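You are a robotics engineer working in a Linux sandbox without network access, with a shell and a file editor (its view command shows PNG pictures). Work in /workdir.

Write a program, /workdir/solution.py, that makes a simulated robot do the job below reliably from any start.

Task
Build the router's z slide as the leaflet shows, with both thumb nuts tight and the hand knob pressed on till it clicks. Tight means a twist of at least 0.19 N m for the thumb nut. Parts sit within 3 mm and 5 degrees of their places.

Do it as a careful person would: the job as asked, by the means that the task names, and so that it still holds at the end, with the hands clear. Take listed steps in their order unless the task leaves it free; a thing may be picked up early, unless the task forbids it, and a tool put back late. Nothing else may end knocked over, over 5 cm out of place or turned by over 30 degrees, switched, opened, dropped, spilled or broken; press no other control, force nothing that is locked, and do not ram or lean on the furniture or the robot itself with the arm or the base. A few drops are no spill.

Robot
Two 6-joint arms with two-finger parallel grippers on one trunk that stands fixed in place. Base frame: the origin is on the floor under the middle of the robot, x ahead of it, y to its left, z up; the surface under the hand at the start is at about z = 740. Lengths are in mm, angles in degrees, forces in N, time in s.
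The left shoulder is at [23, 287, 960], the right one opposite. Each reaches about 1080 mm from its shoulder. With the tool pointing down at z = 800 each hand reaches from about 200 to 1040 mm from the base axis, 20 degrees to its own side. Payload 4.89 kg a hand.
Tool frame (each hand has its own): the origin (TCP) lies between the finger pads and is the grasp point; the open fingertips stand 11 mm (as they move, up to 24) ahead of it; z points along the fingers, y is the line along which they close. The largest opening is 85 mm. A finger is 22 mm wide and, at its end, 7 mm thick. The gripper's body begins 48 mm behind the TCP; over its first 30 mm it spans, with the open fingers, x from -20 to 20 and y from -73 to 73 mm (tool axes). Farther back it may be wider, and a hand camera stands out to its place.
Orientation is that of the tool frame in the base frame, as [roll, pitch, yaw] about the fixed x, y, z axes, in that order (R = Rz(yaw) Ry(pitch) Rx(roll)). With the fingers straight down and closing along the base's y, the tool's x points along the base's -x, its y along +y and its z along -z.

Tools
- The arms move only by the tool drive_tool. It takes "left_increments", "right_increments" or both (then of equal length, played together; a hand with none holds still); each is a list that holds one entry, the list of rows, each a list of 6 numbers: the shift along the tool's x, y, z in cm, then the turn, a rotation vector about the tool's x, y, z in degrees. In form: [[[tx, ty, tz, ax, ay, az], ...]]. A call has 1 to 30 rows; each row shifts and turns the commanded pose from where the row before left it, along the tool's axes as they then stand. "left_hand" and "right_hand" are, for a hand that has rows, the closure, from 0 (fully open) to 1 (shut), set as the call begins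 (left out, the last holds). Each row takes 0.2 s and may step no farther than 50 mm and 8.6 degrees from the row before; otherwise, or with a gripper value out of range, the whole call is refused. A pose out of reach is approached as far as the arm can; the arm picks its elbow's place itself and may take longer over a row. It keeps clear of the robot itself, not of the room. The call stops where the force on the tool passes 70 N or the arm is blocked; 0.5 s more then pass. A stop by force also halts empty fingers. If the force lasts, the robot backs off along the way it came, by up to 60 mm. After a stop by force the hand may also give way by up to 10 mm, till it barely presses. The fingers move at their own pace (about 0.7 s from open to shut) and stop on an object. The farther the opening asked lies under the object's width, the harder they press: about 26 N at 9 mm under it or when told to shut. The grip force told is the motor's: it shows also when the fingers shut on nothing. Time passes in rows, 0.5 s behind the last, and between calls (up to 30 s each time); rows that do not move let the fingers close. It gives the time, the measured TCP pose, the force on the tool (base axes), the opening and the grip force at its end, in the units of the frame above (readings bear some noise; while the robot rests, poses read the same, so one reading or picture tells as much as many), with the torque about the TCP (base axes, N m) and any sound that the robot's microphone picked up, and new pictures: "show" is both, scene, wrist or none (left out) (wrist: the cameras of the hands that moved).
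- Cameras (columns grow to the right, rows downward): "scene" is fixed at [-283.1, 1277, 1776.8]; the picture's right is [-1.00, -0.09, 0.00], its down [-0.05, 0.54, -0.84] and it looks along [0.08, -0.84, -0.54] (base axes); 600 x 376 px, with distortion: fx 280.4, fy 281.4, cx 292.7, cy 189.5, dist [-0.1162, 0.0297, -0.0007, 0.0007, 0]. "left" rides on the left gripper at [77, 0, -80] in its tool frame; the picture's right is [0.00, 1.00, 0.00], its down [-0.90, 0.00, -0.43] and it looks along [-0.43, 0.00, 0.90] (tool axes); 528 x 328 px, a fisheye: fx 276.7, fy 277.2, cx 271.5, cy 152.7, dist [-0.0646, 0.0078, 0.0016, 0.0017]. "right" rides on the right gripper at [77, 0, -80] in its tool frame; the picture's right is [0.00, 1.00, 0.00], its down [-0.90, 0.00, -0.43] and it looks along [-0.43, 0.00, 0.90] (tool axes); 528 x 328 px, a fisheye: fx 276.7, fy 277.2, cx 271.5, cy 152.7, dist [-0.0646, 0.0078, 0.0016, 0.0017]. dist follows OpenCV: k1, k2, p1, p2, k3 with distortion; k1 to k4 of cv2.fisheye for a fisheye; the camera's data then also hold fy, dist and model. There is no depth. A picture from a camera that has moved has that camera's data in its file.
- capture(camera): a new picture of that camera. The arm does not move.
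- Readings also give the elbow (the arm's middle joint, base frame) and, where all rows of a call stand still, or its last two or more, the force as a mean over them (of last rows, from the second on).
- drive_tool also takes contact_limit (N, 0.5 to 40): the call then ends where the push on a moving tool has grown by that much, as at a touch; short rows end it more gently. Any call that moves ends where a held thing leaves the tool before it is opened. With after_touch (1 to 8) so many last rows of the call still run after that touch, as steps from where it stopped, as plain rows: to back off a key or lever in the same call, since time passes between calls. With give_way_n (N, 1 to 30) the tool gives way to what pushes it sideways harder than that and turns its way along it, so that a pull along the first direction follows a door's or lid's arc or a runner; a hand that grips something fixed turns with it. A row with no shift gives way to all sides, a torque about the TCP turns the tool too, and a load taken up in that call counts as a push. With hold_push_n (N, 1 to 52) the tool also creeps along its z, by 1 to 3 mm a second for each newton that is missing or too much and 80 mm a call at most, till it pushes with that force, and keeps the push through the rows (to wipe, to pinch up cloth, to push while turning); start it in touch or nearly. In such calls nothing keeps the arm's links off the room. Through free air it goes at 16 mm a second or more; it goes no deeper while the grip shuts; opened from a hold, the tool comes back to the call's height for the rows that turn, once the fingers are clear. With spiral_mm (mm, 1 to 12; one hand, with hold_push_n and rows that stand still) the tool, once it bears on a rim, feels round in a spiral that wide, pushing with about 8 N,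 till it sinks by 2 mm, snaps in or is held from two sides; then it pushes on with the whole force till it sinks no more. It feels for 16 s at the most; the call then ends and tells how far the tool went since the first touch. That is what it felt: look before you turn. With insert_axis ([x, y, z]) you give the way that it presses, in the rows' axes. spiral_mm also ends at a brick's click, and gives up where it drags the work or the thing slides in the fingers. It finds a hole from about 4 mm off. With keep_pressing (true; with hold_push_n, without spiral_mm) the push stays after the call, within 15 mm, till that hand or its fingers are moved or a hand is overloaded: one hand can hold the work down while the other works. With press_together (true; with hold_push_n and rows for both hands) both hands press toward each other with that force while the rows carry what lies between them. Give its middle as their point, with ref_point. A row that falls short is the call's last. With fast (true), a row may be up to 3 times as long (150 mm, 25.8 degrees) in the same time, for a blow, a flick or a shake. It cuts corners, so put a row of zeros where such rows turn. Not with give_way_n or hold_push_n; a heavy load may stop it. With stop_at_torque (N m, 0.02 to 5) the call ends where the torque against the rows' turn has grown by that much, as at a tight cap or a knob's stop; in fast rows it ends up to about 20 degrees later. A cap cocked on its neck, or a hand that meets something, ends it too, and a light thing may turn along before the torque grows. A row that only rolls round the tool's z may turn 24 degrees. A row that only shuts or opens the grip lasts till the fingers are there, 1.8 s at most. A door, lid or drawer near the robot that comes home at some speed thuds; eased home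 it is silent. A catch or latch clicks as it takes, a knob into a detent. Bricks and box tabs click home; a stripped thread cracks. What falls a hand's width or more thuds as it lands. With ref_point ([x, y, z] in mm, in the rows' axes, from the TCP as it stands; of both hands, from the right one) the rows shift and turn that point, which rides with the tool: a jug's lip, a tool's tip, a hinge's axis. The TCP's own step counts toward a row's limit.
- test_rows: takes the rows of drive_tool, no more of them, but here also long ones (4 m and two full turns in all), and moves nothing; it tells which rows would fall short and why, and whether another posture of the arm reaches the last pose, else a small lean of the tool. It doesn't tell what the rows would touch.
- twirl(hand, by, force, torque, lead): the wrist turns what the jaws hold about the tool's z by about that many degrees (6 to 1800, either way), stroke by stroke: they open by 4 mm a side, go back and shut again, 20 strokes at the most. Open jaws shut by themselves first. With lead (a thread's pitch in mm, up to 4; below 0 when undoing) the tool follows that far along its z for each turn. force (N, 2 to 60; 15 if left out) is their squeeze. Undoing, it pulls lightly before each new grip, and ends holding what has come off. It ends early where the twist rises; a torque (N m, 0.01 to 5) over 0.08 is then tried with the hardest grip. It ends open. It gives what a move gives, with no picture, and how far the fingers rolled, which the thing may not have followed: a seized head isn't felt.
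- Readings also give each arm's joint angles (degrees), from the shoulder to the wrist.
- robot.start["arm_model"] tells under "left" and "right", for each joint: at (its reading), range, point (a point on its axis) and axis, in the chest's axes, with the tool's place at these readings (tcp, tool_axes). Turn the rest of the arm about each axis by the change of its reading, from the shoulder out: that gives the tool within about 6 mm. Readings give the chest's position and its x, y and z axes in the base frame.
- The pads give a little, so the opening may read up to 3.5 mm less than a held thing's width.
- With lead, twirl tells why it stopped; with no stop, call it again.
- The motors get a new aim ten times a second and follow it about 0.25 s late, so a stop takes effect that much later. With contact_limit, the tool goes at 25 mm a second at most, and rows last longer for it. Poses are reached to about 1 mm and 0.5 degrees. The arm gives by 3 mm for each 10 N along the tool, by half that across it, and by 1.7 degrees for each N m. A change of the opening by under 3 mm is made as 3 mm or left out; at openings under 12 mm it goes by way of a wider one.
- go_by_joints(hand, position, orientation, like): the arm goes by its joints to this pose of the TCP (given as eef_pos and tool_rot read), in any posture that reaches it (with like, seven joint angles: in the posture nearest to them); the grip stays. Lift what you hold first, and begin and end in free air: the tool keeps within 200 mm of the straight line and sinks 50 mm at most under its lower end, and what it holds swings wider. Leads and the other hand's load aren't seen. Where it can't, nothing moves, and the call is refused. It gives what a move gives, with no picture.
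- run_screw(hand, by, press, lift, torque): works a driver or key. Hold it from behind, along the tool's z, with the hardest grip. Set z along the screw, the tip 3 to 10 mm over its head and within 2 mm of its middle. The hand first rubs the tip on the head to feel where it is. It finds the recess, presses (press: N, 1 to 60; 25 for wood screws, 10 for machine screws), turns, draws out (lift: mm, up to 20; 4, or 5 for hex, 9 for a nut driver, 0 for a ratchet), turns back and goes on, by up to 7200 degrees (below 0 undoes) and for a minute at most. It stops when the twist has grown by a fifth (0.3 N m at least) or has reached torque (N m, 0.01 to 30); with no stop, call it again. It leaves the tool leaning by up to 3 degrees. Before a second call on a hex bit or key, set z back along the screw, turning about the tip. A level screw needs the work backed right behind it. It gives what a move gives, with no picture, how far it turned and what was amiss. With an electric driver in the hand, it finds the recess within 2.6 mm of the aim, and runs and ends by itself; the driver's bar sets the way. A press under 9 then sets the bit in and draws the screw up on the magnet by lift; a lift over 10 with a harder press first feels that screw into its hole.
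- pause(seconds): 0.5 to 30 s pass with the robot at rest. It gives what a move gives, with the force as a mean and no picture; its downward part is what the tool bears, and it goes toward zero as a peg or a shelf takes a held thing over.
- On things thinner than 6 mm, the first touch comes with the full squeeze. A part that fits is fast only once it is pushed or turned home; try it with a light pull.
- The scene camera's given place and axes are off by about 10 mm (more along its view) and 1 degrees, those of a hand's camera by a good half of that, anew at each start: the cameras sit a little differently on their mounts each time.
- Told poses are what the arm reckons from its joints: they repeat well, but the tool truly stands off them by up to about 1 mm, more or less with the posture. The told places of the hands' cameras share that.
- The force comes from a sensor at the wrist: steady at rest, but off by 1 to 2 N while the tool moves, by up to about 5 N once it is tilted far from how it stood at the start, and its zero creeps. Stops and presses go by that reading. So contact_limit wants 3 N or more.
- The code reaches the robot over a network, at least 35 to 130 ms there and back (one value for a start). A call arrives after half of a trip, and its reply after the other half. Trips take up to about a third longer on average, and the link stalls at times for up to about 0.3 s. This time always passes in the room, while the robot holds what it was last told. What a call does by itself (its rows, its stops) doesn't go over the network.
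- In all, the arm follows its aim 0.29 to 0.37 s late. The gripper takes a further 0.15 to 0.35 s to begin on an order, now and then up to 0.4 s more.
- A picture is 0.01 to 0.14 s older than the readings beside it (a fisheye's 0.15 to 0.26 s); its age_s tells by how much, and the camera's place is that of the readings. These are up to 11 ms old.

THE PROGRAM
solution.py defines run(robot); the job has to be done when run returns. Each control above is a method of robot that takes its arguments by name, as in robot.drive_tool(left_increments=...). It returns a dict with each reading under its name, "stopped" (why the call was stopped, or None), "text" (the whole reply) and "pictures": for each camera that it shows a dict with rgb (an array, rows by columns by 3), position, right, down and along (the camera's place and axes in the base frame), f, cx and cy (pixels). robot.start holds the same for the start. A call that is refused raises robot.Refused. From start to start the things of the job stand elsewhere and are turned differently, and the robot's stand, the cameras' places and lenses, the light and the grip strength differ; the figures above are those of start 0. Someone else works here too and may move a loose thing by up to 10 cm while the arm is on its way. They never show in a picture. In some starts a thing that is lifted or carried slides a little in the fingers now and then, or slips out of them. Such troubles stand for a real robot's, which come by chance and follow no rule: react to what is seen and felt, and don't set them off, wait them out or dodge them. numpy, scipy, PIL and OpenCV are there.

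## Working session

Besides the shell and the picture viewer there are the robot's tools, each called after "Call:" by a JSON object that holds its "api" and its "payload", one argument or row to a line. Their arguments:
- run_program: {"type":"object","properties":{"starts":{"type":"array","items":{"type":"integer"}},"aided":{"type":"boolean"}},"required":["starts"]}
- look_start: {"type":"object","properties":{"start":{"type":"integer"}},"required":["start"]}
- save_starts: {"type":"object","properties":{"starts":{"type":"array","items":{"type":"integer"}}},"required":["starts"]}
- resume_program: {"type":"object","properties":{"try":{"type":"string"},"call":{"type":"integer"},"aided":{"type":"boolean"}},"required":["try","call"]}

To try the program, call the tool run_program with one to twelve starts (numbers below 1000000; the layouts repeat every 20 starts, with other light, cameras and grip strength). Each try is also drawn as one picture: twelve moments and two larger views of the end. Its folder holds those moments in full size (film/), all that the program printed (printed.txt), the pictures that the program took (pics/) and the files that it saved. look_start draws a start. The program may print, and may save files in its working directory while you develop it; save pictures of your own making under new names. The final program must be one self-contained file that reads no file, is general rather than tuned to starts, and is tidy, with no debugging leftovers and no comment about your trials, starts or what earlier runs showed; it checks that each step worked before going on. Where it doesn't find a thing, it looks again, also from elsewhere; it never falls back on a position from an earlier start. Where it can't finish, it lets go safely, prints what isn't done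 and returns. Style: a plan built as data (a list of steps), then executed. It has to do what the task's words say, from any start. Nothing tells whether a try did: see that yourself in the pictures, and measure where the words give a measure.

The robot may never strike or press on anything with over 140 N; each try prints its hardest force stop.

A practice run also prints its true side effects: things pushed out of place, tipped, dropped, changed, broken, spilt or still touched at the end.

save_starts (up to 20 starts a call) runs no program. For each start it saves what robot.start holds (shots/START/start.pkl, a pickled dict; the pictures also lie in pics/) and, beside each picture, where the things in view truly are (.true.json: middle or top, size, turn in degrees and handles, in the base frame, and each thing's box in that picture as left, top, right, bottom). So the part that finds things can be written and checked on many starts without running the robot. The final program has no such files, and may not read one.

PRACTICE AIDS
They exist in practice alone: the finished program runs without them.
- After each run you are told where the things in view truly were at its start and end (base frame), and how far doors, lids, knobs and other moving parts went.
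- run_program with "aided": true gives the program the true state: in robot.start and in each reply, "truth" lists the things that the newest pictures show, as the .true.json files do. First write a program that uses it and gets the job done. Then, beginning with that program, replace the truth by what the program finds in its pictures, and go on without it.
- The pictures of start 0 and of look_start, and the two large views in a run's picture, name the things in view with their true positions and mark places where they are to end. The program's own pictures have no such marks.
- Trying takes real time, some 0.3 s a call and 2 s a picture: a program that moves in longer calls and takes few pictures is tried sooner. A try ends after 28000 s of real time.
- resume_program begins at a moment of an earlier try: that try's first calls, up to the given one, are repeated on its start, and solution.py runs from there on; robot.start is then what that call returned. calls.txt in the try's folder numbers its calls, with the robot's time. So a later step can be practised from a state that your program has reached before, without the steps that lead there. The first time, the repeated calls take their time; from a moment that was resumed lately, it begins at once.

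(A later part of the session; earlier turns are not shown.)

```bash
cd /workdir; ls; wc -l src/*; cat src/d_job.py
```

```text
build.sh
dev
kin.sh
mont.py
old
pics
res.sh
runs
sd.sh
shots
sm.sh
solution.py
src
start0
tab.py
v
  220 src/a_data.py
  298 src/b_arm.py
  497 src/c_1view.py
  388 src/c_2find.py
  546 src/d_job.py
 1949 total

# ---------------------------------------------------------------- choosing how to move a part

# aside: how far off the middle of the pads the part is taken.
# width: of the part between the pads.      gap: opening of the jaws on the way to it.
Grasp = namedtuple("Grasp", "pose aside width gap cost")
# final: whether the place is the part's own, or only a stop on the way.
Move = namedtuple("Move", "arm grasp place final cost")
YAWS = np.arange(-172.5, 173, 7.5)


def lean_of(part, yaw):
    """The pitch by which the part's axis leans, as a hand at this yaw sees it."""
    axis = part.rot[:, 2] @ about_z(yaw)
    return np.degrees(np.arctan2(-axis[0], axis[2]))


def across_faces(part, yaw=0):
    """Whether jaws at this yaw close along the part's axis."""
    return abs(part.rot[:, 2] @ about_z(yaw)[:, 1]) > 0.7


def yaws_for(part):
    """The yaws at which the pads lie flat on the part."""
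    if not spin_of(part):
        return YAWS
    if part.is_round:
        lines = heading(part.rot[:, 2]) + np.array([0, 90] if 65 < part.tilt < 115 and not part.is_long else [0])
    else:
        lines = [heading(part.rot[:, 1 if abs(part.rot[2, 1]) < 0.7 else 2]) + 90]
    return [line % 180 - back for line in lines for back in (0, 180)]


def grasp_pose(part, yaw, pitch, aside=0):
    """The pose in which a hand with this yaw and pitch takes the part."""
    grip, axes, ahead = GRIPS[part.kind], tool_axes(yaw, pitch), about_z(yaw)[:, 0]
    if part.tilt < 40:
        tips = part.at([0, 0, part.half_height - grip.depth]) + aside * ahead
        tips[2] += 11 * abs(np.sin(np.radians(pitch - lean_of(part, yaw))))
    else:
        middle, beyond = part.pos + aside * (ahead if part.is_round else part.rot[:, 0]), 3
        if part.kind == "bush" and part.tilt >= 140:
            middle = middle - 6 * part.rot[:, 2]
        if part.is_round and part.tilt < 140 and not across_faces(part, yaw):
            middle, beyond = part.at([0, 0, part.half_height - grip.station - aside]), 6
        lowest = part.points[:, 2].min() + 1.2 + 11 * abs(np.sin(np.radians(pitch)))
        tips = middle + axes[:, 2] * min(beyond, (middle[2] - lowest) / -axes[2, 2])
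    return np.r_[tips - tip_ahead(grip.width) * axes[:, 2], yaw, pitch]


def held_in(part, pose):
    """The part in the tool frame, once the jaws have shut on it at the pose."""
    held = part.seen_from(pose[:3], tool_axes(*pose[3:]))
    held.pos[1] = 0
    if not across_faces(held):
        square_up = np.cross(held.rot[:, 2], [0, 1, 0]) * -held.rot[1, 2]
        held.rot = Rotation.from_rotvec(square_up).as_matrix() @ held.rot
    return held


def pinch(held):
    """The width of a held part between the pads, and the length over which they bear on it."""
    width = GRIPS[held.kind].width
    if held.points[:, 2].min() < -44:
        return width, 0
    if across_faces(held) or not held.is_round:
        return 2 * held.half_height if across_faces(held) else width, 10
    for solid in sorted(SHAPES[held.kind], key=lambda solid: -solid.radius):
        x, _, z = held.at(np.arange(solid.low + 0.1, solid.high, 0.2)[:, None] * [0, 0, 1]).T
        length = 0.2 * ((np.abs(x) < 10) & (z < tip_ahead(width))).sum()
        if length:
            return 2 * solid.radius, length
    return width, 0


def grasps(part, room):
    """All ways to take the part."""
    pitches = (0, 8, -8, 16, -16, 24, -24) if part.tilt < 8 else range(-60, 37, 4)
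    asides = {aside: 0.8 * abs(aside) for aside in (0, 4, -4, 7, -7)}
    if part.is_long and part.tilt > 40:
        asides = {aside: 0.15 * abs(aside) for aside in (0, *OTHER_STATIONS[part.kind])}
    for yaw, pitch, aside in product(yaws_for(part), pitches, asides):
        pose = grasp_pose(part, yaw, pitch, aside)
        width, bite = pinch(held_in(part, pose))
        if bite >= 3:
            clear, gap = max((room.clearance(pose, hand_cloud(gap)), gap) for gap in (width + 12, width + 6))
            if clear:
                yield Grasp(pose, aside, width, gap, 12 / clear + 40 / bite + asides[aside] + abs(yaw) / 120 + (gap < width + 12))


def shoves(part, room):
    """All ways to push the part with the shut fingertips, as (cost, first pose, last pose)."""
    core, hand = 0.6 * (part.points - part.pos) @ TOOL_DOWN, hand_cloud(0)
    middle, lowest = np.r_[part.pos, 0, 0], part.points[:, 2].min()
    for course in heading(part.rot[:, 2 if part.is_round else 0]) + np.arange(0, 360, 22.5):
        ahead, across = np.c_[about_z(course)[:, :2].T, np.zeros((2, 2))]
        behind = middle + ahead * ((part.points - part.pos) @ ahead[:3]).min()
        for length in range(10, 160, 10):
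            if room.floor(middle + length * ahead, core, 1) > middle[2] + 2:
                break
            if length < 30 or room.floor(middle + length * ahead, core, 14) > middle[2] + 2:
                continue
            for turn, pitch, aside in product((90, -90, 0, 180), (0, 20, -20), (0, 5, -5, 9, -9)):
                yaw = (course + turn + 180) % 360 - 180
                start = np.r_[(behind - 16 * ahead + aside * across)[:2], lowest + 2, yaw, pitch]
                start[:3] -= tip_ahead(0) * tool_axes(yaw, pitch)[:, 2]
                height = max(room.floor(start + way * ahead, hand) for way in range(0, length + 11, 5))
                if height < start[2] + part.pos[2] - lowest + 11 * abs(np.sin(np.radians(pitch))):
                    start[2] = max(start[2], height)
                    yield length / 10 + abs(aside) + abs(pitch) / 5 + abs(yaw) / 60, start, start + (length + 8) * ahead
            break


def gap_between(thing, other):
    return np.linalg.norm(thing.points[::3, None] - other.points[::3], axis=2).min()


def pose_to_put(held, middle, yaw, pitch):
    return np.r_[middle - tool_axes(yaw, pitch) @ held.pos, yaw, pitch]


def approach_of(step):
    """How far over its seat the part's lower end is level with what it meets first."""
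    return step.mouth + max(solid.high for solid in SHAPES[step.part]) - step.seat


def hover_of(step):
    """How far over its seat the part is held while it is looked at."""
    return approach_of(step) + (25 if step.part in SHAFTS else 14)


def hover_over(pick, kind):
    return raised(pick, min(GRIPS[kind].depth, 12) + 30)


class Chooser:
    """Finds the best arm, grasp and way of putting for a part."""

    def __init__(self, arms, part, step, others, failed=()):
        self.arms, self.part, self.step, self.others, self.failed = arms, part, step, others, failed
        self.room = Room(self.others)
        self.cloud = hand_cloud(GRIPS[part.kind].width + 7)
        self.grasps = list(grasps(part, self.room))
        self.spot = self.free_spot()

    def best(self):
        """Straight to its place if that can be done, else turned upright on the table, else only shifted."""
        part, ways = self.part, []
        if self.step and part.tilt < (135 if part.kind in SHAFTS else 40):
            ways.append((self.put_in_place, self.upright))
        if part.kind not in SHAFTS:
            ways.append((self.put_on_table, self.upright))
        if part.tilt > 40:
            ways.append((self.put_on_table, lambda yaw: [0]))
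        for put, turns in ways:
            moves = sorted(self.moves(put, turns), key=lambda move: move.cost)
            for move in moves[:5] + moves[5::len(moves) // 12 + 1]:
                if self.has_ways(move):
                    return move
        return None

    def moves(self, put, turns):
        part, places = self.part, {}
        for arm, grasp in product(self.arms, self.grasps):
            pick = grasp.pose
            if not (arm.reaches(pick) and arm.reaches(hover_over(pick, part.kind))):
                continue
            failures = sum(np.abs(pick - pose).max() < 20 for pose in self.failed)
            if failures > 1:
                continue
            cost = grasp.cost + abs(part.pos[1] - 250 * arm.sign) / 400 + 4 * failures
            for pitch in pick[4] + np.array(turns(pick[3])):
                key = arm.side, pick[4], grasp.aside, round(pitch), spin_of(part) and round(pick[3])
                if key not in places and -62 < pitch < 38:
                    places[key] = list(put(arm, held_in(part, pick), pitch))
                for place, more in places.get(key, []):
                    yield Move(arm, grasp, place, put == self.put_in_place,
                               cost + more + abs(pitch) / 6 + abs(place[3] - pick[3]) / 150)

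    def has_ways(self, move):
        """Whether the hand can get to the part, on with it, and away again."""
        arm, pick, held = move.arm, move.grasp.pose, held_in(self.part, move.grasp.pose)
        placed = held.carried_by(move.place[:3], tool_axes(*move.place[3:]))
        if Room([*self.others, placed]).route(arm, raised(move.place, 30), arm.home, self.cloud) is None:
            return False
        if Room([*self.others, self.part]).route(arm, arm.pose, hover_over(pick, held.kind), hand_cloud(85)) is None:
            return False
        over = raised(move.place, hover_of(self.step) if move.final else 20)
        return self.room.route(arm, pick, over, np.vstack([self.cloud, held.points])) is not None

    def upright(self, yaw):
        """The changes of pitch that stand the part up, or else turn it so that the next move can."""
        if across_faces(self.part, yaw):
            return [] if self.part.is_round else [90, -90]
        lean = lean_of(self.part, yaw)
        return [-lean] if abs(lean) < 135 else [90, -90]

    def put_in_place(self, arm, held, pitch):
        """A short part is seen best in the jaws where the two hands' cameras can face each other."""
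        step = self.step
        if step.then == "tighten" and (abs(pitch) > 3 or abs(held.pos[0]) > 2):
            return
        for yaw in YAWS if held.is_round else heading(arm.base.rot[:, 0]) + np.array([-90, 90]):
            pose = pose_to_put(held, seated(step, arm.base).pos, yaw, pitch)
            short = max(self.room.floor(pose, self.cloud) - pose[2], 0)
            if short <= step.slack + 0.5 and arm.reaches(raised(pose, max(hover_of(step) + 10, TABLE + 195 - pose[2]))):
                yield pose, (short / 8 + 12 / max(self.room.clearance(raised(pose, short), self.cloud), 1)
                             + 4 * (yaw * arm.sign > -65 and not held.is_long))

    def put_on_table(self, arm, held, pitch):
        """A part that is put down lying is best taken again with its top towards the robot."""
        for yaw in YAWS[1::2] if held.is_round else (-90, 0, 90):
            turned = held.carried_by(0, tool_axes(yaw, pitch))
            pose = pose_to_put(held, np.r_[self.spot, TABLE + turned.pos[2] - turned.points[:, 2].min()], yaw, pitch)
            short = max(self.room.floor(pose, np.vstack([self.cloud, held.points])) - pose[2], 0)
            if short < 9 and arm.reaches(pose) and arm.reaches(raised(pose, 50)):
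                yield pose, (short / 2 + 12 / max(self.room.clearance(raised(pose, short), self.cloud), 1)
                             + abs(yaw) / 120 + 30 * (turned.rot[0, 2] + np.sin(np.radians(turned.tilt))))

    def free_spot(self):
        """The most open place on the table before the base that both arms reach."""
        base = self.arms[0].base
        taken = np.vstack([thing.points[:, :2] for thing in self.others])
        spots = [np.array([base.pos[0] - back, y]) for back in range(100, 201, 10) for y in range(-200, 261, 10)]
        spots = [spot for spot in spots if all(arm.reaches(np.r_[spot, TABLE + 120, 0, 0]) for arm in self.arms)]
        return max(spots, key=lambda spot: min(np.linalg.norm(taken - spot, axis=1).min(), 110)
                   - 0.05 * np.linalg.norm(spot - base.pos[:2] + [150, 0]))


# ---------------------------------------------------------------- doing the job

class Job:
    def __init__(self, robot):
        self.robot = robot
        self.bench = Bench(robot)
        self.eyes = Eyes(self.bench)
        self.failed_picks = []
        self.grasp = None

    # -- taking a part

    def move_for(self, part, step=None, without=None):
        others = [thing for thing in self.bench.things(but=part) if thing is not without]
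        return Chooser(self.bench.arms, part, step, others, self.failed_picks).best()

    def choose(self, step):
        """Finds a part for the step, and the move that brings it on; or a loose part that is in its way."""
        for round_ in range(4):
            barred = []
            for part in self.eyes.each(step.part, self.turn_of):
                move = self.move_for(part, step)
                if move:
                    return part, move
                barred.append(part)
            for part in barred:
                beside = [other for other in self.bench.loose_parts if other is not part and gap_between(part, other) < 60]
                barring = [other for other in beside if self.move_for(part, step, without=other)]
                if not barring and self.shove(part):
                    break
                for other in filter(None, map(self.eyes.check_on, barring or beside)):
                    move = self.move_for(other)
                    if move:
                        return other, move
            self.eyes.survey(extra=[step.part] * (len(barred) if round_ else 0))
        raise Mishap(f"no {step.part} was found that a hand can take")

    def shove(self, part):
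        """Pushes a part that no hand can take to where it has more room. Returns False if there is no way to."""
        room = Room(self.bench.things(but=part))
        for _, start, end in sorted(shoves(part, room), key=lambda shove: shove[0]):
            for arm in sorted(self.bench.arms, key=lambda arm: abs(start[1] - 250 * arm.sign)):
                if all(arm.reaches(raised(pose, by)) for pose in (start, end) for by in (0, 40)):
                    if self.bench.way(arm, raised(start, 40), 0) is not None:
                        self.bench.travel(arm, raised(start, 40), 0)
                        if arm.feel_down(start[2], step=4):
                            arm.move(end, step=5, free=False, contact_limit=8)
                        arm.rise(40)
                        return True
        return False

    def make_room(self):
        """Moves those parts to an open place that would be hard to get at once the slide has grown."""
        base = self.bench.fixtures["base"]
        for step in {step.part: step for step in PLAN[3:] if step.part not in SHAFTS}.values():
            done = PLAN[:PLAN.index(step)]
            for part in self.bench.loose_parts:
                if part.kind == step.part and np.linalg.norm(part.pos - base.pos) < 170:
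                    left = [thing for thing in self.bench.things(but=part) if thing.kind not in {other.part for other in done}]
                    later = Chooser(self.bench.arms, part, step, left + [seated(other, base) for other in done]).best()
                    if not (later and later.final):
                        self.shift(part)

    def shift(self, lead):
        try:
            part = self.eyes.check_on(lead)
            move = part and self.move_for(part)
            if move:
                self.make(move, part)
        except Mishap as mishap:
            print(f"Making room: {mishap}")
            self.free_hands()
            self.eyes.survey()

    def turn_of(self, part):
        """Parts near the base go first, before it grows tall; parts that were hard to take go last."""
        failures = sum(np.linalg.norm((pick[:3] - part.pos)[:2]) < 30 for pick in self.failed_picks)
        return failures, np.linalg.norm(part.pos - self.bench.fixtures["base"].pos)

    def make(self, move, part, step=None):
        """The move's grasp counts as failed until the part is let go where it should be."""
        self.failed_picks.append(move.grasp.pose)
        self.take(part, move)
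        if move.final:
            self.put_in(move.arm, step, *move.place[3:])
        else:
            self.set_down(move.arm, move.place)
        self.failed_picks.pop()

    def take(self, part, move):
        arm, grasp = move.arm, move.grasp
        self.bench.travel(arm, hover_over(grasp.pose, part.kind), grasp.gap)
        self.eyes.confirm(arm, part)
        yaw, pitch = grasp.pose[3:]
        yaw += min(((other - yaw + 90) % 180 - 90 for other in yaws_for(part)), key=abs)
        pick = grasp_pose(part, yaw, pitch, grasp.aside)
        self.grasp = grasp._replace(pose=pick)
        arm.move(raised(hover_over(pick, part.kind), -8))
        if not arm.feel_down(pick[2], limit=7, step=4) and arm.pose[2] > pick[2] + 1.5:
            raise Mishap(f"the fingers met something on the way down to the {part.kind}")
        held = held_in(part, np.r_[arm.pose[:2], arm.pos[2], pick[3:]])
        arm.set_opening(grasp.width - SQUEEZE.get(part.kind, grasp.width))
        if arm.read("grasp_force") < 2:
            arm.drive(STILL)
        arm.held = held
        self.bench.parts.remove(part)
        self.check_hold(arm)

    def holds(self, arm):
        kind, width = arm.held.kind, self.grasp.width
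        if kind in SQUEEZE and arm.read("grasp_force") > 2:
            return 0.6 * width < arm.opening < width + 1.5
        return (width - SQUEEZE[kind] + 0.8 if kind in SQUEEZE else 0.86 * width) < arm.opening < width + 1.5

    def check_hold(self, arm):
        if not self.holds(arm):
            raise Mishap(f"the jaws do not hold the {arm.held.kind}")

    def let_go(self, arm):
        """Opens the jaws a little. Returns the part as it was held."""
        part, arm.held = arm.held.carried_by(arm.pos, arm.rot), None
        arm.set_opening(max(self.grasp.width, arm.opening) + 7)
        return part

    def set_down(self, arm, place):
        self.bench.travel(arm, raised(place, 20))
        self.check_hold(arm)
        floor = Room(self.bench.things()).floor(place, hand_cloud(arm.opening))
        arm.feel_down(max(place[2] - 6, floor), limit=4)
        self.bench.parts.append(self.let_go(arm))
        arm.rise(30)

    # -- fitting a part

    def bring(self, step):
        """Brings a part to the step's place, if need be with stops on the table. Returns the arm that is there."""
        for _ in range(5):
            part, move = self.choose(step)
            self.make(move, part, step)
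            if move.final:
                return move.arm
        raise Mishap(f"the {step.part} could not be brought into a good place to take it")

    def put_in(self, arm, step, yaw, pitch):
        """Sets the held part on its place. Where it does not go in, the hand lifts it and looks again."""
        seat, approach = seated(step, arm.base).pos, approach_of(step)
        for _ in range(2):
            expected = pose_to_put(arm.held, seat, yaw, pitch)
            self.bench.travel(arm, raised(expected, hover_of(step)))
            self.check_hold(arm)
            self.eyes.check_held(arm)
            self.check_hold(arm)
            if step.then != "tighten" and arm.held.half_height > 10:
                pitch -= lean_of(arm.held.carried_by(0, tool_axes(yaw, pitch)), yaw)
            goal = pose_to_put(arm.held, seat, yaw, pitch)
            arm.move(raised(goal, approach + 5))
            floor = Room(self.bench.things()).floor(goal, hand_cloud(GRIPS[step.part].width + 7))
            enough = min(goal[2], expected[2] + 5) + step.slack + 1
            if self.work_in(arm, max(goal[2] - 20, floor), enough) or arm.pose[2] < goal[2] + min(approach - 8, 0.8 * approach):
                self.let_go(arm)
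                return
            arm.rise(14)
        raise Mishap(f"the {step.part} does not go in")

    @staticmethod
    def work_in(arm, lowest, enough):
        """Sinks towards the height lowest, and feels about where the part catches above enough."""
        for _ in range(3):
            if arm.feel_down(lowest) or arm.pose[2] < enough:
                return True
            arm.drive(STILL, hold_push_n=10, spiral_mm=5, insert_axis=(-arm.aim_rot[2]).tolist())
            arm.take_measured_pose()
            if arm.pose[2] < max(enough, lowest):
                return True
        return False

    def reach_for(self, step, part):
        """Brings an open hand to a part that is in its place already. Returns its arm."""
        room, gap, over = Room(self.bench.things()), GRIPS[part.kind].width + 7, approach_of(step) + 25
        poses = [(arm, grasp_pose(part, yaw, 0)) for arm in self.bench.arms for yaw in (YAWS if part.is_round else (-90, 90))]
        poses = [(arm, pose) for arm, pose in poses if arm.reaches(raised(pose, over))]
        if not poses:
            raise Mishap(f"no hand reaches the {step.part}")
        arm, pose = max(poses, key=lambda entry: room.clearance(raised(entry[1], step.slack + 1), hand_cloud(gap)))
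        self.bench.parts.append(part)
        try:
            self.bench.travel(arm, raised(pose, over), gap)
        finally:
            self.bench.parts.remove(part)
        arm.feel_down(max(pose[2], room.floor(pose, hand_cloud(gap))), step=4)
        return arm

    def press(self, arm, part, force):
        """Presses on the part with the fingertips. Returns how far it stands proud."""
        shaft = GRIPS[part.kind].shaft
        opening = shaft + 4 if shaft else 0
        yaw, pitch = arm.pose[3:]
        tips = part.at([0, 0, part.half_height + 11 * abs(np.sin(np.radians(pitch)))])
        touch = np.r_[tips - tip_ahead(opening) * tool_axes(yaw, pitch)[:, 2], yaw, pitch]
        arm.rise(max(GRIPS[part.kind].depth + 5, touch[2] + 10 - arm.pose[2]))
        arm.move(np.r_[touch[:2], arm.pose[2:]], opening=opening)
        arm.set_opening(opening)
        arm.feel_down(touch[2] - 2.5 - 0.4 * force, limit=force, step=1)
        proud = arm.pos[2] - touch[2]
        arm.rise(10)
        return proud

    def tamp(self, arm, part):
        for force in (6, 14):
            proud = self.press(arm, part, force)
            if abs(proud) < 2.3:
                return
        raise Mishap(f"the {part.kind} is felt {proud:.0f} mm over its seat")

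    def click(self, arm, part):
        arm.link.heard = ""
        for force in (30, 40):
            proud = self.press(arm, part, force)
            if "snap" in arm.link.heard or "click" in arm.link.heard:
                return
        raise Mishap(f"the {part.kind} does not click, {proud:.0f} mm over its seat")

    def tighten(self, arm, part):
        yaw = arm.pose[3]
        for _ in range(6):
            text = arm.link.call("twirl", hand=arm.side, by=1800, lead=1.0, torque=0.3)["text"]
            arm.take_measured_pose()
            if "torque asked" in text or "nothing" in text:
                break
        arm.rise(20)
        arm.move(np.r_[arm.pose[:3], yaw, 0])
        if "torque asked" not in text:
            raise Mishap(f"the {part.kind} does not get tight")
        part.pos[2] -= NUT_RUN
        self.tamp(arm, part)

    # -- the steps

    def do(self, step):
        """Does one step. After a mishap it looks at how things stand, and goes on from there."""
        misfits, last_survey = 0, self.eyes.surveys + 12
        for attempt in range(10):
            arm = None
            try:
                if attempt:
                    arm = self.resume(step, take_off=misfits in (2, 4, 6))
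                arm = arm or self.bring(step)
                self.bench.parts.append(self.finish(arm, step))
                return
            except Mishap as mishap:
                print(f"{step.name}: {mishap}")
                misfits += arm is not None
                self.free_hands()
                if self.eyes.surveys > last_survey:
                    break
        raise Mishap("too many tries")

    def finish(self, arm, step):
        """Does what follows once the part is set on, and checks that it is in its place. Returns the part."""
        part = seated(step, arm.base)
        if step.then != "let slide":
            if abs(arm.pose[4]) > 10:
                arm = self.reach_for(step, part)
            {"tamp": self.tamp, "tighten": self.tighten, "click": self.click}[step.then](arm, part)
        seen = self.eyes.over_seat(step)
        if seen is None or abs(seen.pos[2] - part.pos[2]) > 3:
            raise Mishap(f"the {step.part} is not seen in its place")
        part.fitted = True
        return part

    def resume(self, step, take_off):
        """Returns an arm at the step's part if that is to stay in its place; else it takes stock of the loose parts."""
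        self.bench.unsure = [heap_on(self.bench.fixtures["base"])]
        try:
            part = self.eyes.over_seat(step)
            if part is None:
                return self.eyes.survey()
        finally:
            self.bench.unsure = []
        proud = part.pos[2] - TABLE - step.seat
        if proud < 2.5 and not take_off or proud < -2 and step.then == "tighten":
            return self.reach_for(step, part)
        self.bench.parts = [other for other in self.bench.parts if other.fitted or other.kind != part.kind] + [part]
        return None

    def free_hands(self):
        """Puts what is still held back where it came from, and takes the hands away."""
        for arm in self.bench.arms:
            if arm.held and self.holds(arm):
                try:
                    self.set_down(arm, self.grasp.pose)
                except Mishap as mishap:
                    print(f"Putting back: {mishap}")
            if arm.held:
                self.let_go(arm)
            try:
                self.bench.park(arm)
            except Mishap as mishap:
                print(f"The {arm.side} hand is not clear: {mishap}.")

    def run(self):
        todo = list(PLAN)
        try:
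            self.eyes.get_bearings(self.robot.start["pictures"])
            self.make_room()
            while todo:
                self.do(todo[0])
                todo.pop(0)
        except Mishap as mishap:
            print(f"Stopped: {mishap}. Not done: {', '.join(step.name for step in todo)}.")
        self.free_hands()
        if not todo:
            print("The z slide is built.")


def run(robot):
    Job(robot).run()
```

```bash
cd /workdir; cat src/a_data.py src/b_arm.py
```

```text
"""Builds the router's z slide as its leaflet shows.

Lengths are in mm and angles in degrees. A pose of a hand is the array
(x, y, z, yaw, pitch): the line along which the jaws close is always level, and
the pitch is a turn about that line.
"""
from collections import Counter, namedtuple
from dataclasses import dataclass
from functools import lru_cache
from itertools import islice, product

import cv2
import numpy as np
from scipy import ndimage
from scipy.spatial.transform import Rotation

# ---------------------------------------------------------------- the plan

TABLE = 740.0

# part: what is fitted.       y: its place along the base.
# seat: height of its middle over the table when it is set on.
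# mouth: height of the hole, rod or stud that it meets first.
# slack: how far over its seat it may be let go.      then: what follows.
Step = namedtuple("Step", "name part y seat mouth slack then")
PLAN = [
    Step("lower bearing", "bearing", 0, 32.5, 34, 4.5, "tamp"),
    Step("first guide rod", "rod", -34, 77, 34, 6, "tamp"),
    Step("second guide rod", "rod", 34, 77, 34, 6, "tamp"),
    Step("first buffer", "buffer", -34, 39, 138, 70, "let slide"),
    Step("second buffer", "buffer", 34, 39, 138, 70, "let slide"),
    Step("carriage", "carriage", 0, 58, 138, 8, "let slide"),
    Step("first bush", "bush", -34, 62.5, 138, 15, "tamp"),
    Step("second bush", "bush", 34, 62.5, 138, 15, "tamp"),
    Step("lead screw", "screw", 0, 97, 72, 3, "tamp"),
    Step("top bridge", "bridge", 0, 133, 165, 3, "tamp"),
    Step("upper bearing", "bearing", 0, 138.5, 165, 4.5, "tamp"),
    Step("first thumb nut", "nut", -62, 153, 152, 3, "tighten"),
    Step("second thumb nut", "nut", 62, 153, 152, 3, "tighten"),
    Step("spacer", "spacer", 0, 147, 165, 6, "tamp"),
    Step("hand knob", "knob", 0, 163, 165, 4, "click"),
]

# ---------------------------------------------------------------- the things

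# An upright prism in a thing's own frame: a rectangle with rounded corners.
Solid = namedtuple("Solid", "x y half_x half_y radius low high")


def disc(diameter, low, high, x=0, y=0):
    return Solid(x, y, 0, 0, diameter / 2, low, high)


def block(size_x, size_y, low, high, x=0, y=0):
    return Solid(x, y, size_x / 2, size_y / 2, 0, low, high)


# A part's frame lies in its middle, a fixture's on the table under its middle.
# "hand" is the space that one hand leaves to the other, "heap" that in which a part may have caught on the slide.
SHAPES = {
    "bearing": [disc(22, -3.5, 3.5)],
    "rod": [disc(10, -58.5, 58.5), disc(6.5, -61, 61)],
    "buffer": [disc(20, -5, 5)],
    "carriage": [block(96, 36, -14, 14)],
    "bush": [disc(15.5, -17.5, 9.5), disc(22, 9.5, 17.5)],
    "screw": [disc(8, -68, 68), disc(10.2, -37, -25), disc(22, -25, -21.5)],
    "bridge": [block(148, 40, -7, 7)],
    "heap": [block(70, 170, 0, 185)],
    "pocket": [disc(23, 6.9, 7)],
    "nut": [disc(13.6, -7.5, -2.5), disc(26, -2.5, 7.5)],
    "spacer": [disc(16, -5, 5)],
    "knob": [disc(19, -10, -4), disc(38, -4, 10)],
    "base": [block(96, 190, 0, 12), block(40, 148, 12, 34)]
    + [disc(12, 34, 126, y=y) for y in (-62, 62)]
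    + [disc(6, 126, 152, y=y) for y in (-62, 62)],
    "rack": [block(48, 170, 0, 34)],
    "board": [block(120, 176, 0, 8)]
    + [disc(diameter, 8, high, x, y) for x in (-35, 35)
       for diameter, high, y in ((15, 16, 55), (8, 20, 55), (9, 14, 0), (8, 26, -55))],
    "finger": [block(22, 7, -37, 0, y=3.5), block(16, 13, -45, -6, y=6.5)],
    "hand": [block(60, 160, -400, -15), disc(125, -400, -81), block(60, 60, -400, -80, x=80)],
    "leaflet": [block(193 - 0.7 * z, 420, z, z + 12, x=96 + 0.2 * z) for z in range(0, 265, 12)],
}

# width: across the jaws.      depth: of the fingertips under its top as it stands.
# station: how far from its top it is taken as it lies.
# shaft: what stands out of it once it is fitted.
Grip = namedtuple("Grip", "width depth station shaft")
GRIPS = {
    "bearing": Grip(22, 5.2, 3, 8),
    "rod": Grip(10, 30, 35, 0),
    "buffer": Grip(20, 7.5, 4, 10),
    "carriage": Grip(36, 12, 14, 0),
    "bush": Grip(22, 8, 4, 10),
    "screw": Grip(8, 34, 40, 0),
    "bridge": Grip(40, 11, 7, 8),
    "nut": Grip(26, 10.5, 5, 6),
    "spacer": Grip(16, 7, 4, 8),
    "knob": Grip(38, 13, 7, 0),
}
# How far from its station a long part may also be taken as it lies.
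OTHER_STATIONS = {"rod": (-15, 15, 30, 52, 67), "screw": (-15, 15, 30, 82), "carriage": (-20, 20), "bridge": (-40, -20, 20, 40)}
# By how much the jaws squeeze a soft part. On the others they are told to shut.
SQUEEZE = {"buffer": 3.5}
NUT_RUN = 6.0

# The long steel parts, with the height of their middle as they stand in the rack.
SHAFTS = {"rod": 69, "screw": 76}

TOOL_DOWN = np.diag([-1.0, 1.0, -1.0])
CAMERA_AT = np.array([77.0, 0.0, -80.0])


class Mishap(Exception):
    """Something did not go as planned; the step is tried again."""


def about_z(angle):
    c, s = np.cos(np.radians(angle)), np.sin(np.radians(angle))
    return np.array([[c, -s, 0], [s, c, 0], [0, 0, 1]])


def tool_axes(yaw, pitch):
    c, s = np.cos(np.radians(pitch)), np.sin(np.radians(pitch))
    return about_z(yaw) @ np.array([[c, 0, -s], [0, 1, 0], [s, 0, c]]) @ TOOL_DOWN


def heading(vector):
    return np.degrees(np.arctan2(vector[1], vector[0]))


def raised(pose, by):
    return pose + [0, 0, by, 0, 0]


def grown(solid, sideways, endways):
    sizes = [size and size + sideways for size in (solid.half_x, solid.half_y, solid.radius)]
    return Solid(solid.x, solid.y, *sizes, solid.low - endways, solid.high + endways)


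def outline(solid, count=24):
    """Points round a solid: at its lower and upper edge and, if it is tall, between them."""
    if solid.radius:
        angles = np.arange(count) * 2 * np.pi / count
        ring = solid.radius * np.c_[np.cos(angles), np.sin(angles)]
    else:
        side = np.linspace(-1, 1, 8, endpoint=False)
        ones = np.ones(8)
        square = np.c_[np.r_[side, ones, -side, -ones], np.r_[-ones, side, ones, -side]]
        ring = square * [solid.half_x, solid.half_y]
    ring = ring + [solid.x, solid.y]
    levels = np.linspace(solid.low, solid.high, 2 if solid.high - solid.low < 100 else 7)
    return np.vstack([np.c_[ring, np.full(len(ring), z)] for z in levels])


def depth_in(solid, points):
    """How deep the points lie in the solid; below 0 where they lie outside it."""
    within = [solid.half_x, solid.half_y] - np.abs(points[..., :2] - [solid.x, solid.y])
    within = solid.radius - np.hypot(within[..., 0], within[..., 1]) if solid.radius else within.min(-1)
    return np.minimum(within, np.minimum(points[..., 2] - solid.low, solid.high - points[..., 2]))


OUTLINES = {kind: [outline(solid) for solid in solids] for kind, solids in SHAPES.items()}


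@dataclass(eq=False)
class Thing:
    kind: str
    pos: np.ndarray
    rot: np.ndarray
    fitted: bool = False

    def at(self, local):
        return self.pos + np.asarray(local, float) @ self.rot.T

    @property
    def hulls(self):
        return [self.at(points) for points in OUTLINES[self.kind]]

    @property
    def points(self):
        return np.vstack(self.hulls)

    @property
    def half_height(self):
        return max(solid.high for solid in SHAPES[self.kind])

    @property
    def is_round(self):
        return SHAPES[self.kind][0].radius > 0

    @property
    def is_long(self):
        return np.ptp(self.points, axis=0).max() > 60

    @property
    def tilt(self):
        return np.degrees(np.arccos(np.clip(self.rot[2, 2], -1, 1)))

    @property
    def is_standing_shaft(self):
        return self.kind in SHAFTS and self.tilt < 20

    def seen_from(self, pos, rot):
        """The same thing, told in the frame at pos with the axes rot."""
        return Thing(self.kind, (self.pos - pos) @ rot, rot.T @ self.rot)

    def carried_by(self, pos, rot):
        """The reverse of seen_from."""
        return Thing(self.kind, pos + rot @ self.pos, rot @ self.rot)


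def heap_on(base):
    return Thing("heap", base.pos, base.rot)


def seated(step, base, above=0.0):
    """The step's part in its place on the base."""
    return Thing(step.part, base.at([0, step.y, step.seat + above]), base.rot @ about_z(90))

# ---------------------------------------------------------------- the arms

STILL = [[0.0] * 6]


def tip_ahead(opening):
    """How far the fingertips stand ahead of the TCP."""
    return np.sqrt(57.5 ** 2 - (opening / 2 - 5.5) ** 2) - 33.6


@lru_cache(maxsize=64)
def hand_cloud(opening):
    """Points on the fingers, gripper body, wrist, cable box and camera, in the tool frame."""
    tip, pad = tip_ahead(opening), opening / 2
    cuts = [(tip, 11, pad, pad + 6.5), (tip - 6, 8, pad, pad + 12.5), (tip - 35, 14, pad, pad + 15),
            (tip - 39, 14, pad, pad + 30), (tip - 48, 19.5, pad, pad + 37), (tip - 59, 19.5, pad, pad + 44), (-48, 20, 0, 73)]
    points = []
    for z, half_x, inner, outer in cuts:
        outer = min(outer, 73)
        xs = np.linspace(-half_x, half_x, int(half_x / 1.5) + 2)
        ys = np.linspace(inner, outer, int((outer - inner) / 3) + 2)
        points += [(x, side * y, z) for x, y, side in product(xs, ys, (-1, 1))]
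    for z, radius in ((-92, 26), (-94, 32), (-96, 39), (-168, 48), (-195, 70)):
        points += list(outline(disc(2 * radius, z, z), 48)[:48])
    points += product(np.linspace(-57, -24, 10), np.linspace(-18, 18, 10), (-81, -123))
    for along, y, back in product(np.linspace(-42, 16, 13), np.linspace(-21, 21, 9), (4, 28)):
        points.append(CAMERA_AT + along * np.array([0.9, 0, 0.43]) + back * np.array([0.43, 0, -0.9]) + [0, y, 0])
    return np.array(points)


def between(start, end, step, turn=8.0):
    """Poses that lead from start (left out) to end in small steps."""
    change = end - start
    count = max(np.linalg.norm(change[:3]) / step, np.linalg.norm(change[3:]) / turn, 1)
    return list(np.linspace(start, end, int(np.ceil(count)) + 1)[1:])


class Link:
    """Passes calls on to the robot, and keeps its newest readings and what it has heard."""

    def __init__(self, robot):
        self.robot, self.reply, self.heard = robot, robot.start, ""

    def call(self, control, **arguments):
        try:
            self.reply = getattr(self.robot, control)(**arguments)
        except self.robot.Refused as refusal:
            raise Mishap(f"a call was refused: {refusal}") from refusal
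        self.heard += " ".join(line for line in self.reply["text"].splitlines() if "heard" in line)
        return self.reply


class Arm:
    """One arm. It keeps track of the pose that the robot has been commanded to."""

    def __init__(self, link, side):
        self.link, self.side = link, side
        self.sign = 1 if side == "left" else -1
        self.home = np.array([420.0, 470 * self.sign, 1020, 0, 0])
        self.mount = np.zeros(6)
        self.skyline = Relief([], 0)
        self.base = None
        self.held = None
        self.take_measured_pose()

    def read(self, name):
        return np.array(self.link.reply[f"{self.side}_{name}"], float)

    @property
    def pos(self):
        return self.read("eef_pos")

    @property
    def rot(self):
        return Rotation.from_euler("xyz", self.read("tool_rot"), degrees=True).as_matrix()

    @property
    def opening(self):
        return float(self.read("grip_width"))

    @property
    def is_home(self):
        return np.abs(self.pose - self.home).max() < 5

    @property
    def fingers(self):
        pad, tip = self.opening / 2, tip_ahead(self.opening)
        return [Thing("finger", np.array([0, side * pad, tip]), about_z(90 - 90 * side)).carried_by(self.pos, self.rot)
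                for side in (1, -1)]

    def take_measured_pose(self):
        self.aim_pos, self.aim_rot, self.readings = self.pos, self.rot, 1
        yaw = heading(self.aim_rot[:, 1]) - 90
        shoulder, *_, wrist = self.read("joint angles")
        yaw += 360 * np.round((self.sign * (wrist - shoulder) - yaw) / 360)
        ahead = self.aim_rot[:, 2] @ about_z(yaw)
        self.pose = np.r_[self.aim_pos, yaw, np.degrees(np.arctan2(ahead[0], -ahead[2]))]

    def blend_measured_pose(self):
        """Averages out the error in what the commanded pose is thought to be."""
        self.readings = min(self.readings + 1, 5)
        turn = Rotation.from_matrix(self.aim_rot.T @ self.rot).as_rotvec() / self.readings
        self.aim_pos = self.aim_pos + (self.pos - self.aim_pos) / self.readings
        self.aim_rot = self.aim_rot @ Rotation.from_rotvec(turn).as_matrix()

    def reaches(self, pose):
        """Whether the pose lies well within the arm's range, with its wrist clear of tall things and the parked arm."""
        axes, shoulder = tool_axes(*pose[3:]), np.array([60, 420 * self.sign, 960])
        wrist = pose[:3] - 242 * axes[:, 2] - shoulder
        radius = np.hypot(*wrist[:2])
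        if radius < 280 or wrist[0] < 170 or np.hypot(wrist[0] - 360, wrist[1] + 890 * self.sign) < 220:
            return False
        swing = heading(wrist) + self.sign * np.degrees(np.arcsin(134 / radius))
        outward, across, _ = about_z(swing).T
        link = np.cross(axes[:, 2], across)
        if np.linalg.norm(link) < 0.45:
            return False
        link /= np.linalg.norm(link)
        end = wrist - 100 * link
        joints = np.array([wrist, end, end + 70 * self.sign * across, end + 140 * self.sign * across]) + shoulder
        return (np.hypot(end @ outward, end[2]) < 808 and axes[:, 0] @ link < 0.97 and abs(pose[3] - swing) < 170
                and (joints[:, 2] > np.maximum(self.skyline.under(joints) + 50, TABLE + 110)).all())

    def follows(self, path):
        """Whether the path keeps low, and the arm reaches all along it. Where it stands, it does."""
        away = np.abs(path - self.pose).max(1) > 15
        return path[:, 2].max() < max(self.pose[2] + 1, TABLE + 440) and all(map(self.reaches, path[away][::-1]))

    def drive(self, rows, opening=None, **options):
        options[f"{self.side}_increments"] = [rows]
        if opening is not None:
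            options[f"{self.side}_hand"] = float(np.clip(1 - opening / 85, 0, 1))
        return self.link.call("drive_tool", **options)

    def set_opening(self, opening):
        for _ in range(3):
            if not self.drive(STILL, opening)["stopped"]:
                break
            self.take_measured_pose()

    def move(self, *poses, step=35.0, free=True, **options):
        """Goes through the poses. Returns False where a contact_limit ended the move."""
        path = [self.pose]
        for pose in poses:
            path += between(path[-1], pose, step)
        while len(path) > 1:
            leg, path = path[1:29], path[28:]
            rows, pos, rot = [], self.aim_pos, self.aim_rot
            for pose in leg:
                axes = tool_axes(*pose[3:])
                turn = Rotation.from_matrix(rot.T @ axes).as_rotvec(degrees=True)
                rows.append(np.r_[(pose[:3] - pos) @ rot / 10, turn].tolist())
                pos, rot = pose[:3], axes
            reply = self.drive(rows + STILL, **options)
            if reply["stopped"] and "as much as was asked" in reply["stopped"]:
                self.rest_on_line(leg[-1])
                return False
            if reply["stopped"] or "out of reach" in reply["text"]:
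                self.take_measured_pose()
                raise Mishap((reply["stopped"] or "a pose was out of reach").split(";")[0])
            self.pose, self.aim_pos, self.aim_rot = leg[-1], pos, rot
        if free:
            self.blend_measured_pose()
        return True

    def rest_on_line(self, goal):
        """After a touch the commanded pose lies on the way to the goal, as far as the tool got."""
        way = goal - self.pose
        share = (self.pos - self.pose[:3]) @ way[:3] / max(way[:3] @ way[:3], 1e-6)
        self.pose = self.pose + np.clip(share, -0.2, 1) * way
        self.aim_pos, self.aim_rot = self.pose[:3], tool_axes(*self.pose[3:])

    def feel_down(self, z, limit=6.0, step=1.5):
        """Sinks to the height z. Returns False if something is met before."""
        return self.move(raised(self.pose, z - self.pose[2]), step=step, free=False, contact_limit=limit)

    def rise(self, by, **options):
        self.move(raised(self.pose, by), step=15, free=False, **options)

    def look(self):
        return View(self.link.robot.capture(camera=self.side)["pictures"][self.side], self)


# ---------------------------------------------------------------- room to move

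class Relief:
    """How high things stand over each millimetre of the table, grown sideways by a margin."""

    CORNER, SIZE = np.array([100, -800]), np.array([1300, 1700])

    def __init__(self, things, margin):
        self.map = np.full(self.SIZE, TABLE, np.float32)
        hulls = [hull for thing in things for hull in thing.hulls]
        for hull in sorted(hulls, key=lambda points: points[:, 2].max()):
            corners = cv2.convexHull(np.round((hull[:, :2] - self.CORNER)[:, ::-1] * 16).astype(np.int32))
            top = float(hull[:, 2].max())
            cv2.fillConvexPoly(self.map, corners, top, shift=4)
            if margin:
                cv2.polylines(self.map, [corners], True, top, 2 * margin, shift=4)

    def under(self, points):
        cells = np.clip(np.round(points[..., :2] - self.CORNER).astype(int), 0, self.SIZE - 1)
        return self.map[cells[..., 0], cells[..., 1]]

    def floor(self, pose, cloud):
        """The height down to which the TCP can sink at this pose before the cloud touches."""
        points = cloud @ tool_axes(*pose[3:]).T
        return float((self.under(points[:, :2] + pose[:2]) - points[:, 2]).max())


class Room:
    """Tells where a hand has room among some things."""

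    def __init__(self, things):
        self.reliefs = {margin: Relief(things, margin) for margin in (1, 2, 3, 5, 8, 14)}

    def floor(self, pose, cloud, margin=2):
        return self.reliefs[margin].floor(pose, cloud) + 1

    def clearance(self, pose, cloud):
        """The widest margin that the hand keeps when it comes straight down to the pose."""
        best = 0
        for margin in (1, 2, 3, 5, 8):
            if self.floor(pose, cloud, margin) > pose[2] + 0.1:
                break
            best = margin
        return best

    def route(self, arm, start, goal, cloud, cruise=0):
        """A short and low way from right over the start to right over the goal, or None."""
        vias = [goal + [x, y, 0, 0, 0] for x, y in product((-220, -90, 0, 70), (-200, -110, 0, 110, 200))]
        for margin, least in ((14, cruise), (14, 0), (8, 0)):
            paths = [self.path_through([start, goal], cloud, margin, least)]
            if not arm.follows(paths[0]) or arm.held and paths[0][:, 2].max() > max(start[2], goal[2]) + 25:
                paths += [self.path_through([start, via, goal], cloud, margin, least) for via in vias]
            for path in sorted(paths, key=lambda path: 12 * len(path) + 4 * path[:, 2].max() + 2 * path[:, 2].mean()):
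                if arm.follows(path):
                    return path
        return None

    def path_through(self, stops, cloud, margin, least):
        """Level steps through the stops, lifted over what stands in the way, without dips."""
        path = np.array([stops[0]] + [pose for a, b in zip(stops, stops[1:])
                                      for pose in between(a, np.r_[b[:2], a[2], b[3:]], 12, 5)])
        heights = ndimage.maximum_filter1d([max(self.floor(pose, cloud, margin) + margin, least) for pose in path], 3)
        heights[[0, -1]] = np.maximum(heights[[0, -1]], [stops[0][2], stops[-1][2]])
        path[:, 2] = np.minimum(np.maximum.accumulate(heights), np.maximum.accumulate(heights[::-1])[::-1])
        return path


class Bench:
    """The two arms, what is known to stand on the table, and the ways among it."""

    def __init__(self, robot):
        self.link = Link(robot)
        self.arms = [Arm(self.link, "left"), Arm(self.link, "right")]
        self.fixtures, self.parts, self.unsure = {}, [], []

    @property
    def loose_parts(self):
        return [part for part in self.parts if not part.fitted]

    def things(self, but=None):
        return [thing for thing in [*self.fixtures.values(), *self.parts] if thing is not but]

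    def other(self, arm):
        return self.arms[arm is self.arms[0]]

    def room_for(self, arm):
        other = self.other(arm)
        busy = [Thing("hand", other.pos, other.rot), other.held.carried_by(other.pos, other.rot)] if other.held else []
        return Room(self.things() + self.unsure + busy)

    def travel(self, arm, goal, opening=None):
        """Takes the hand, and what it holds, over everything to the goal. An idle other arm makes room."""
        if not self.other(arm).held:
            self.park(self.other(arm))
        self.go(arm, goal, opening)

    def way(self, arm, goal, opening=None):
        cloud = np.vstack([hand_cloud(arm.opening), arm.held.points if arm.held else hand_cloud(opening or arm.opening)])
        cruise = 0 if arm.held else min(max(arm.pose[2], goal[2]), TABLE + 190)
        return self.room_for(arm).route(arm, arm.pose, goal, cloud, cruise)

    def go(self, arm, goal, opening=None):
        path = self.way(arm, goal, opening)
        if path is None:
            raise Mishap("no way was found for the hand")
        if path[0, 2] > arm.pose[2] + 1:
            arm.rise(path[0, 2] - arm.pose[2])
        arm.move(*(path[1:] if arm.held else [*path[1:-1:2], path[-1]]), opening=opening)
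        if arm.pose[2] > goal[2] + 0.5:
            arm.move(goal, step=12)

    def park(self, arm):
        if not arm.is_home:
            self.go(arm, arm.home)
```

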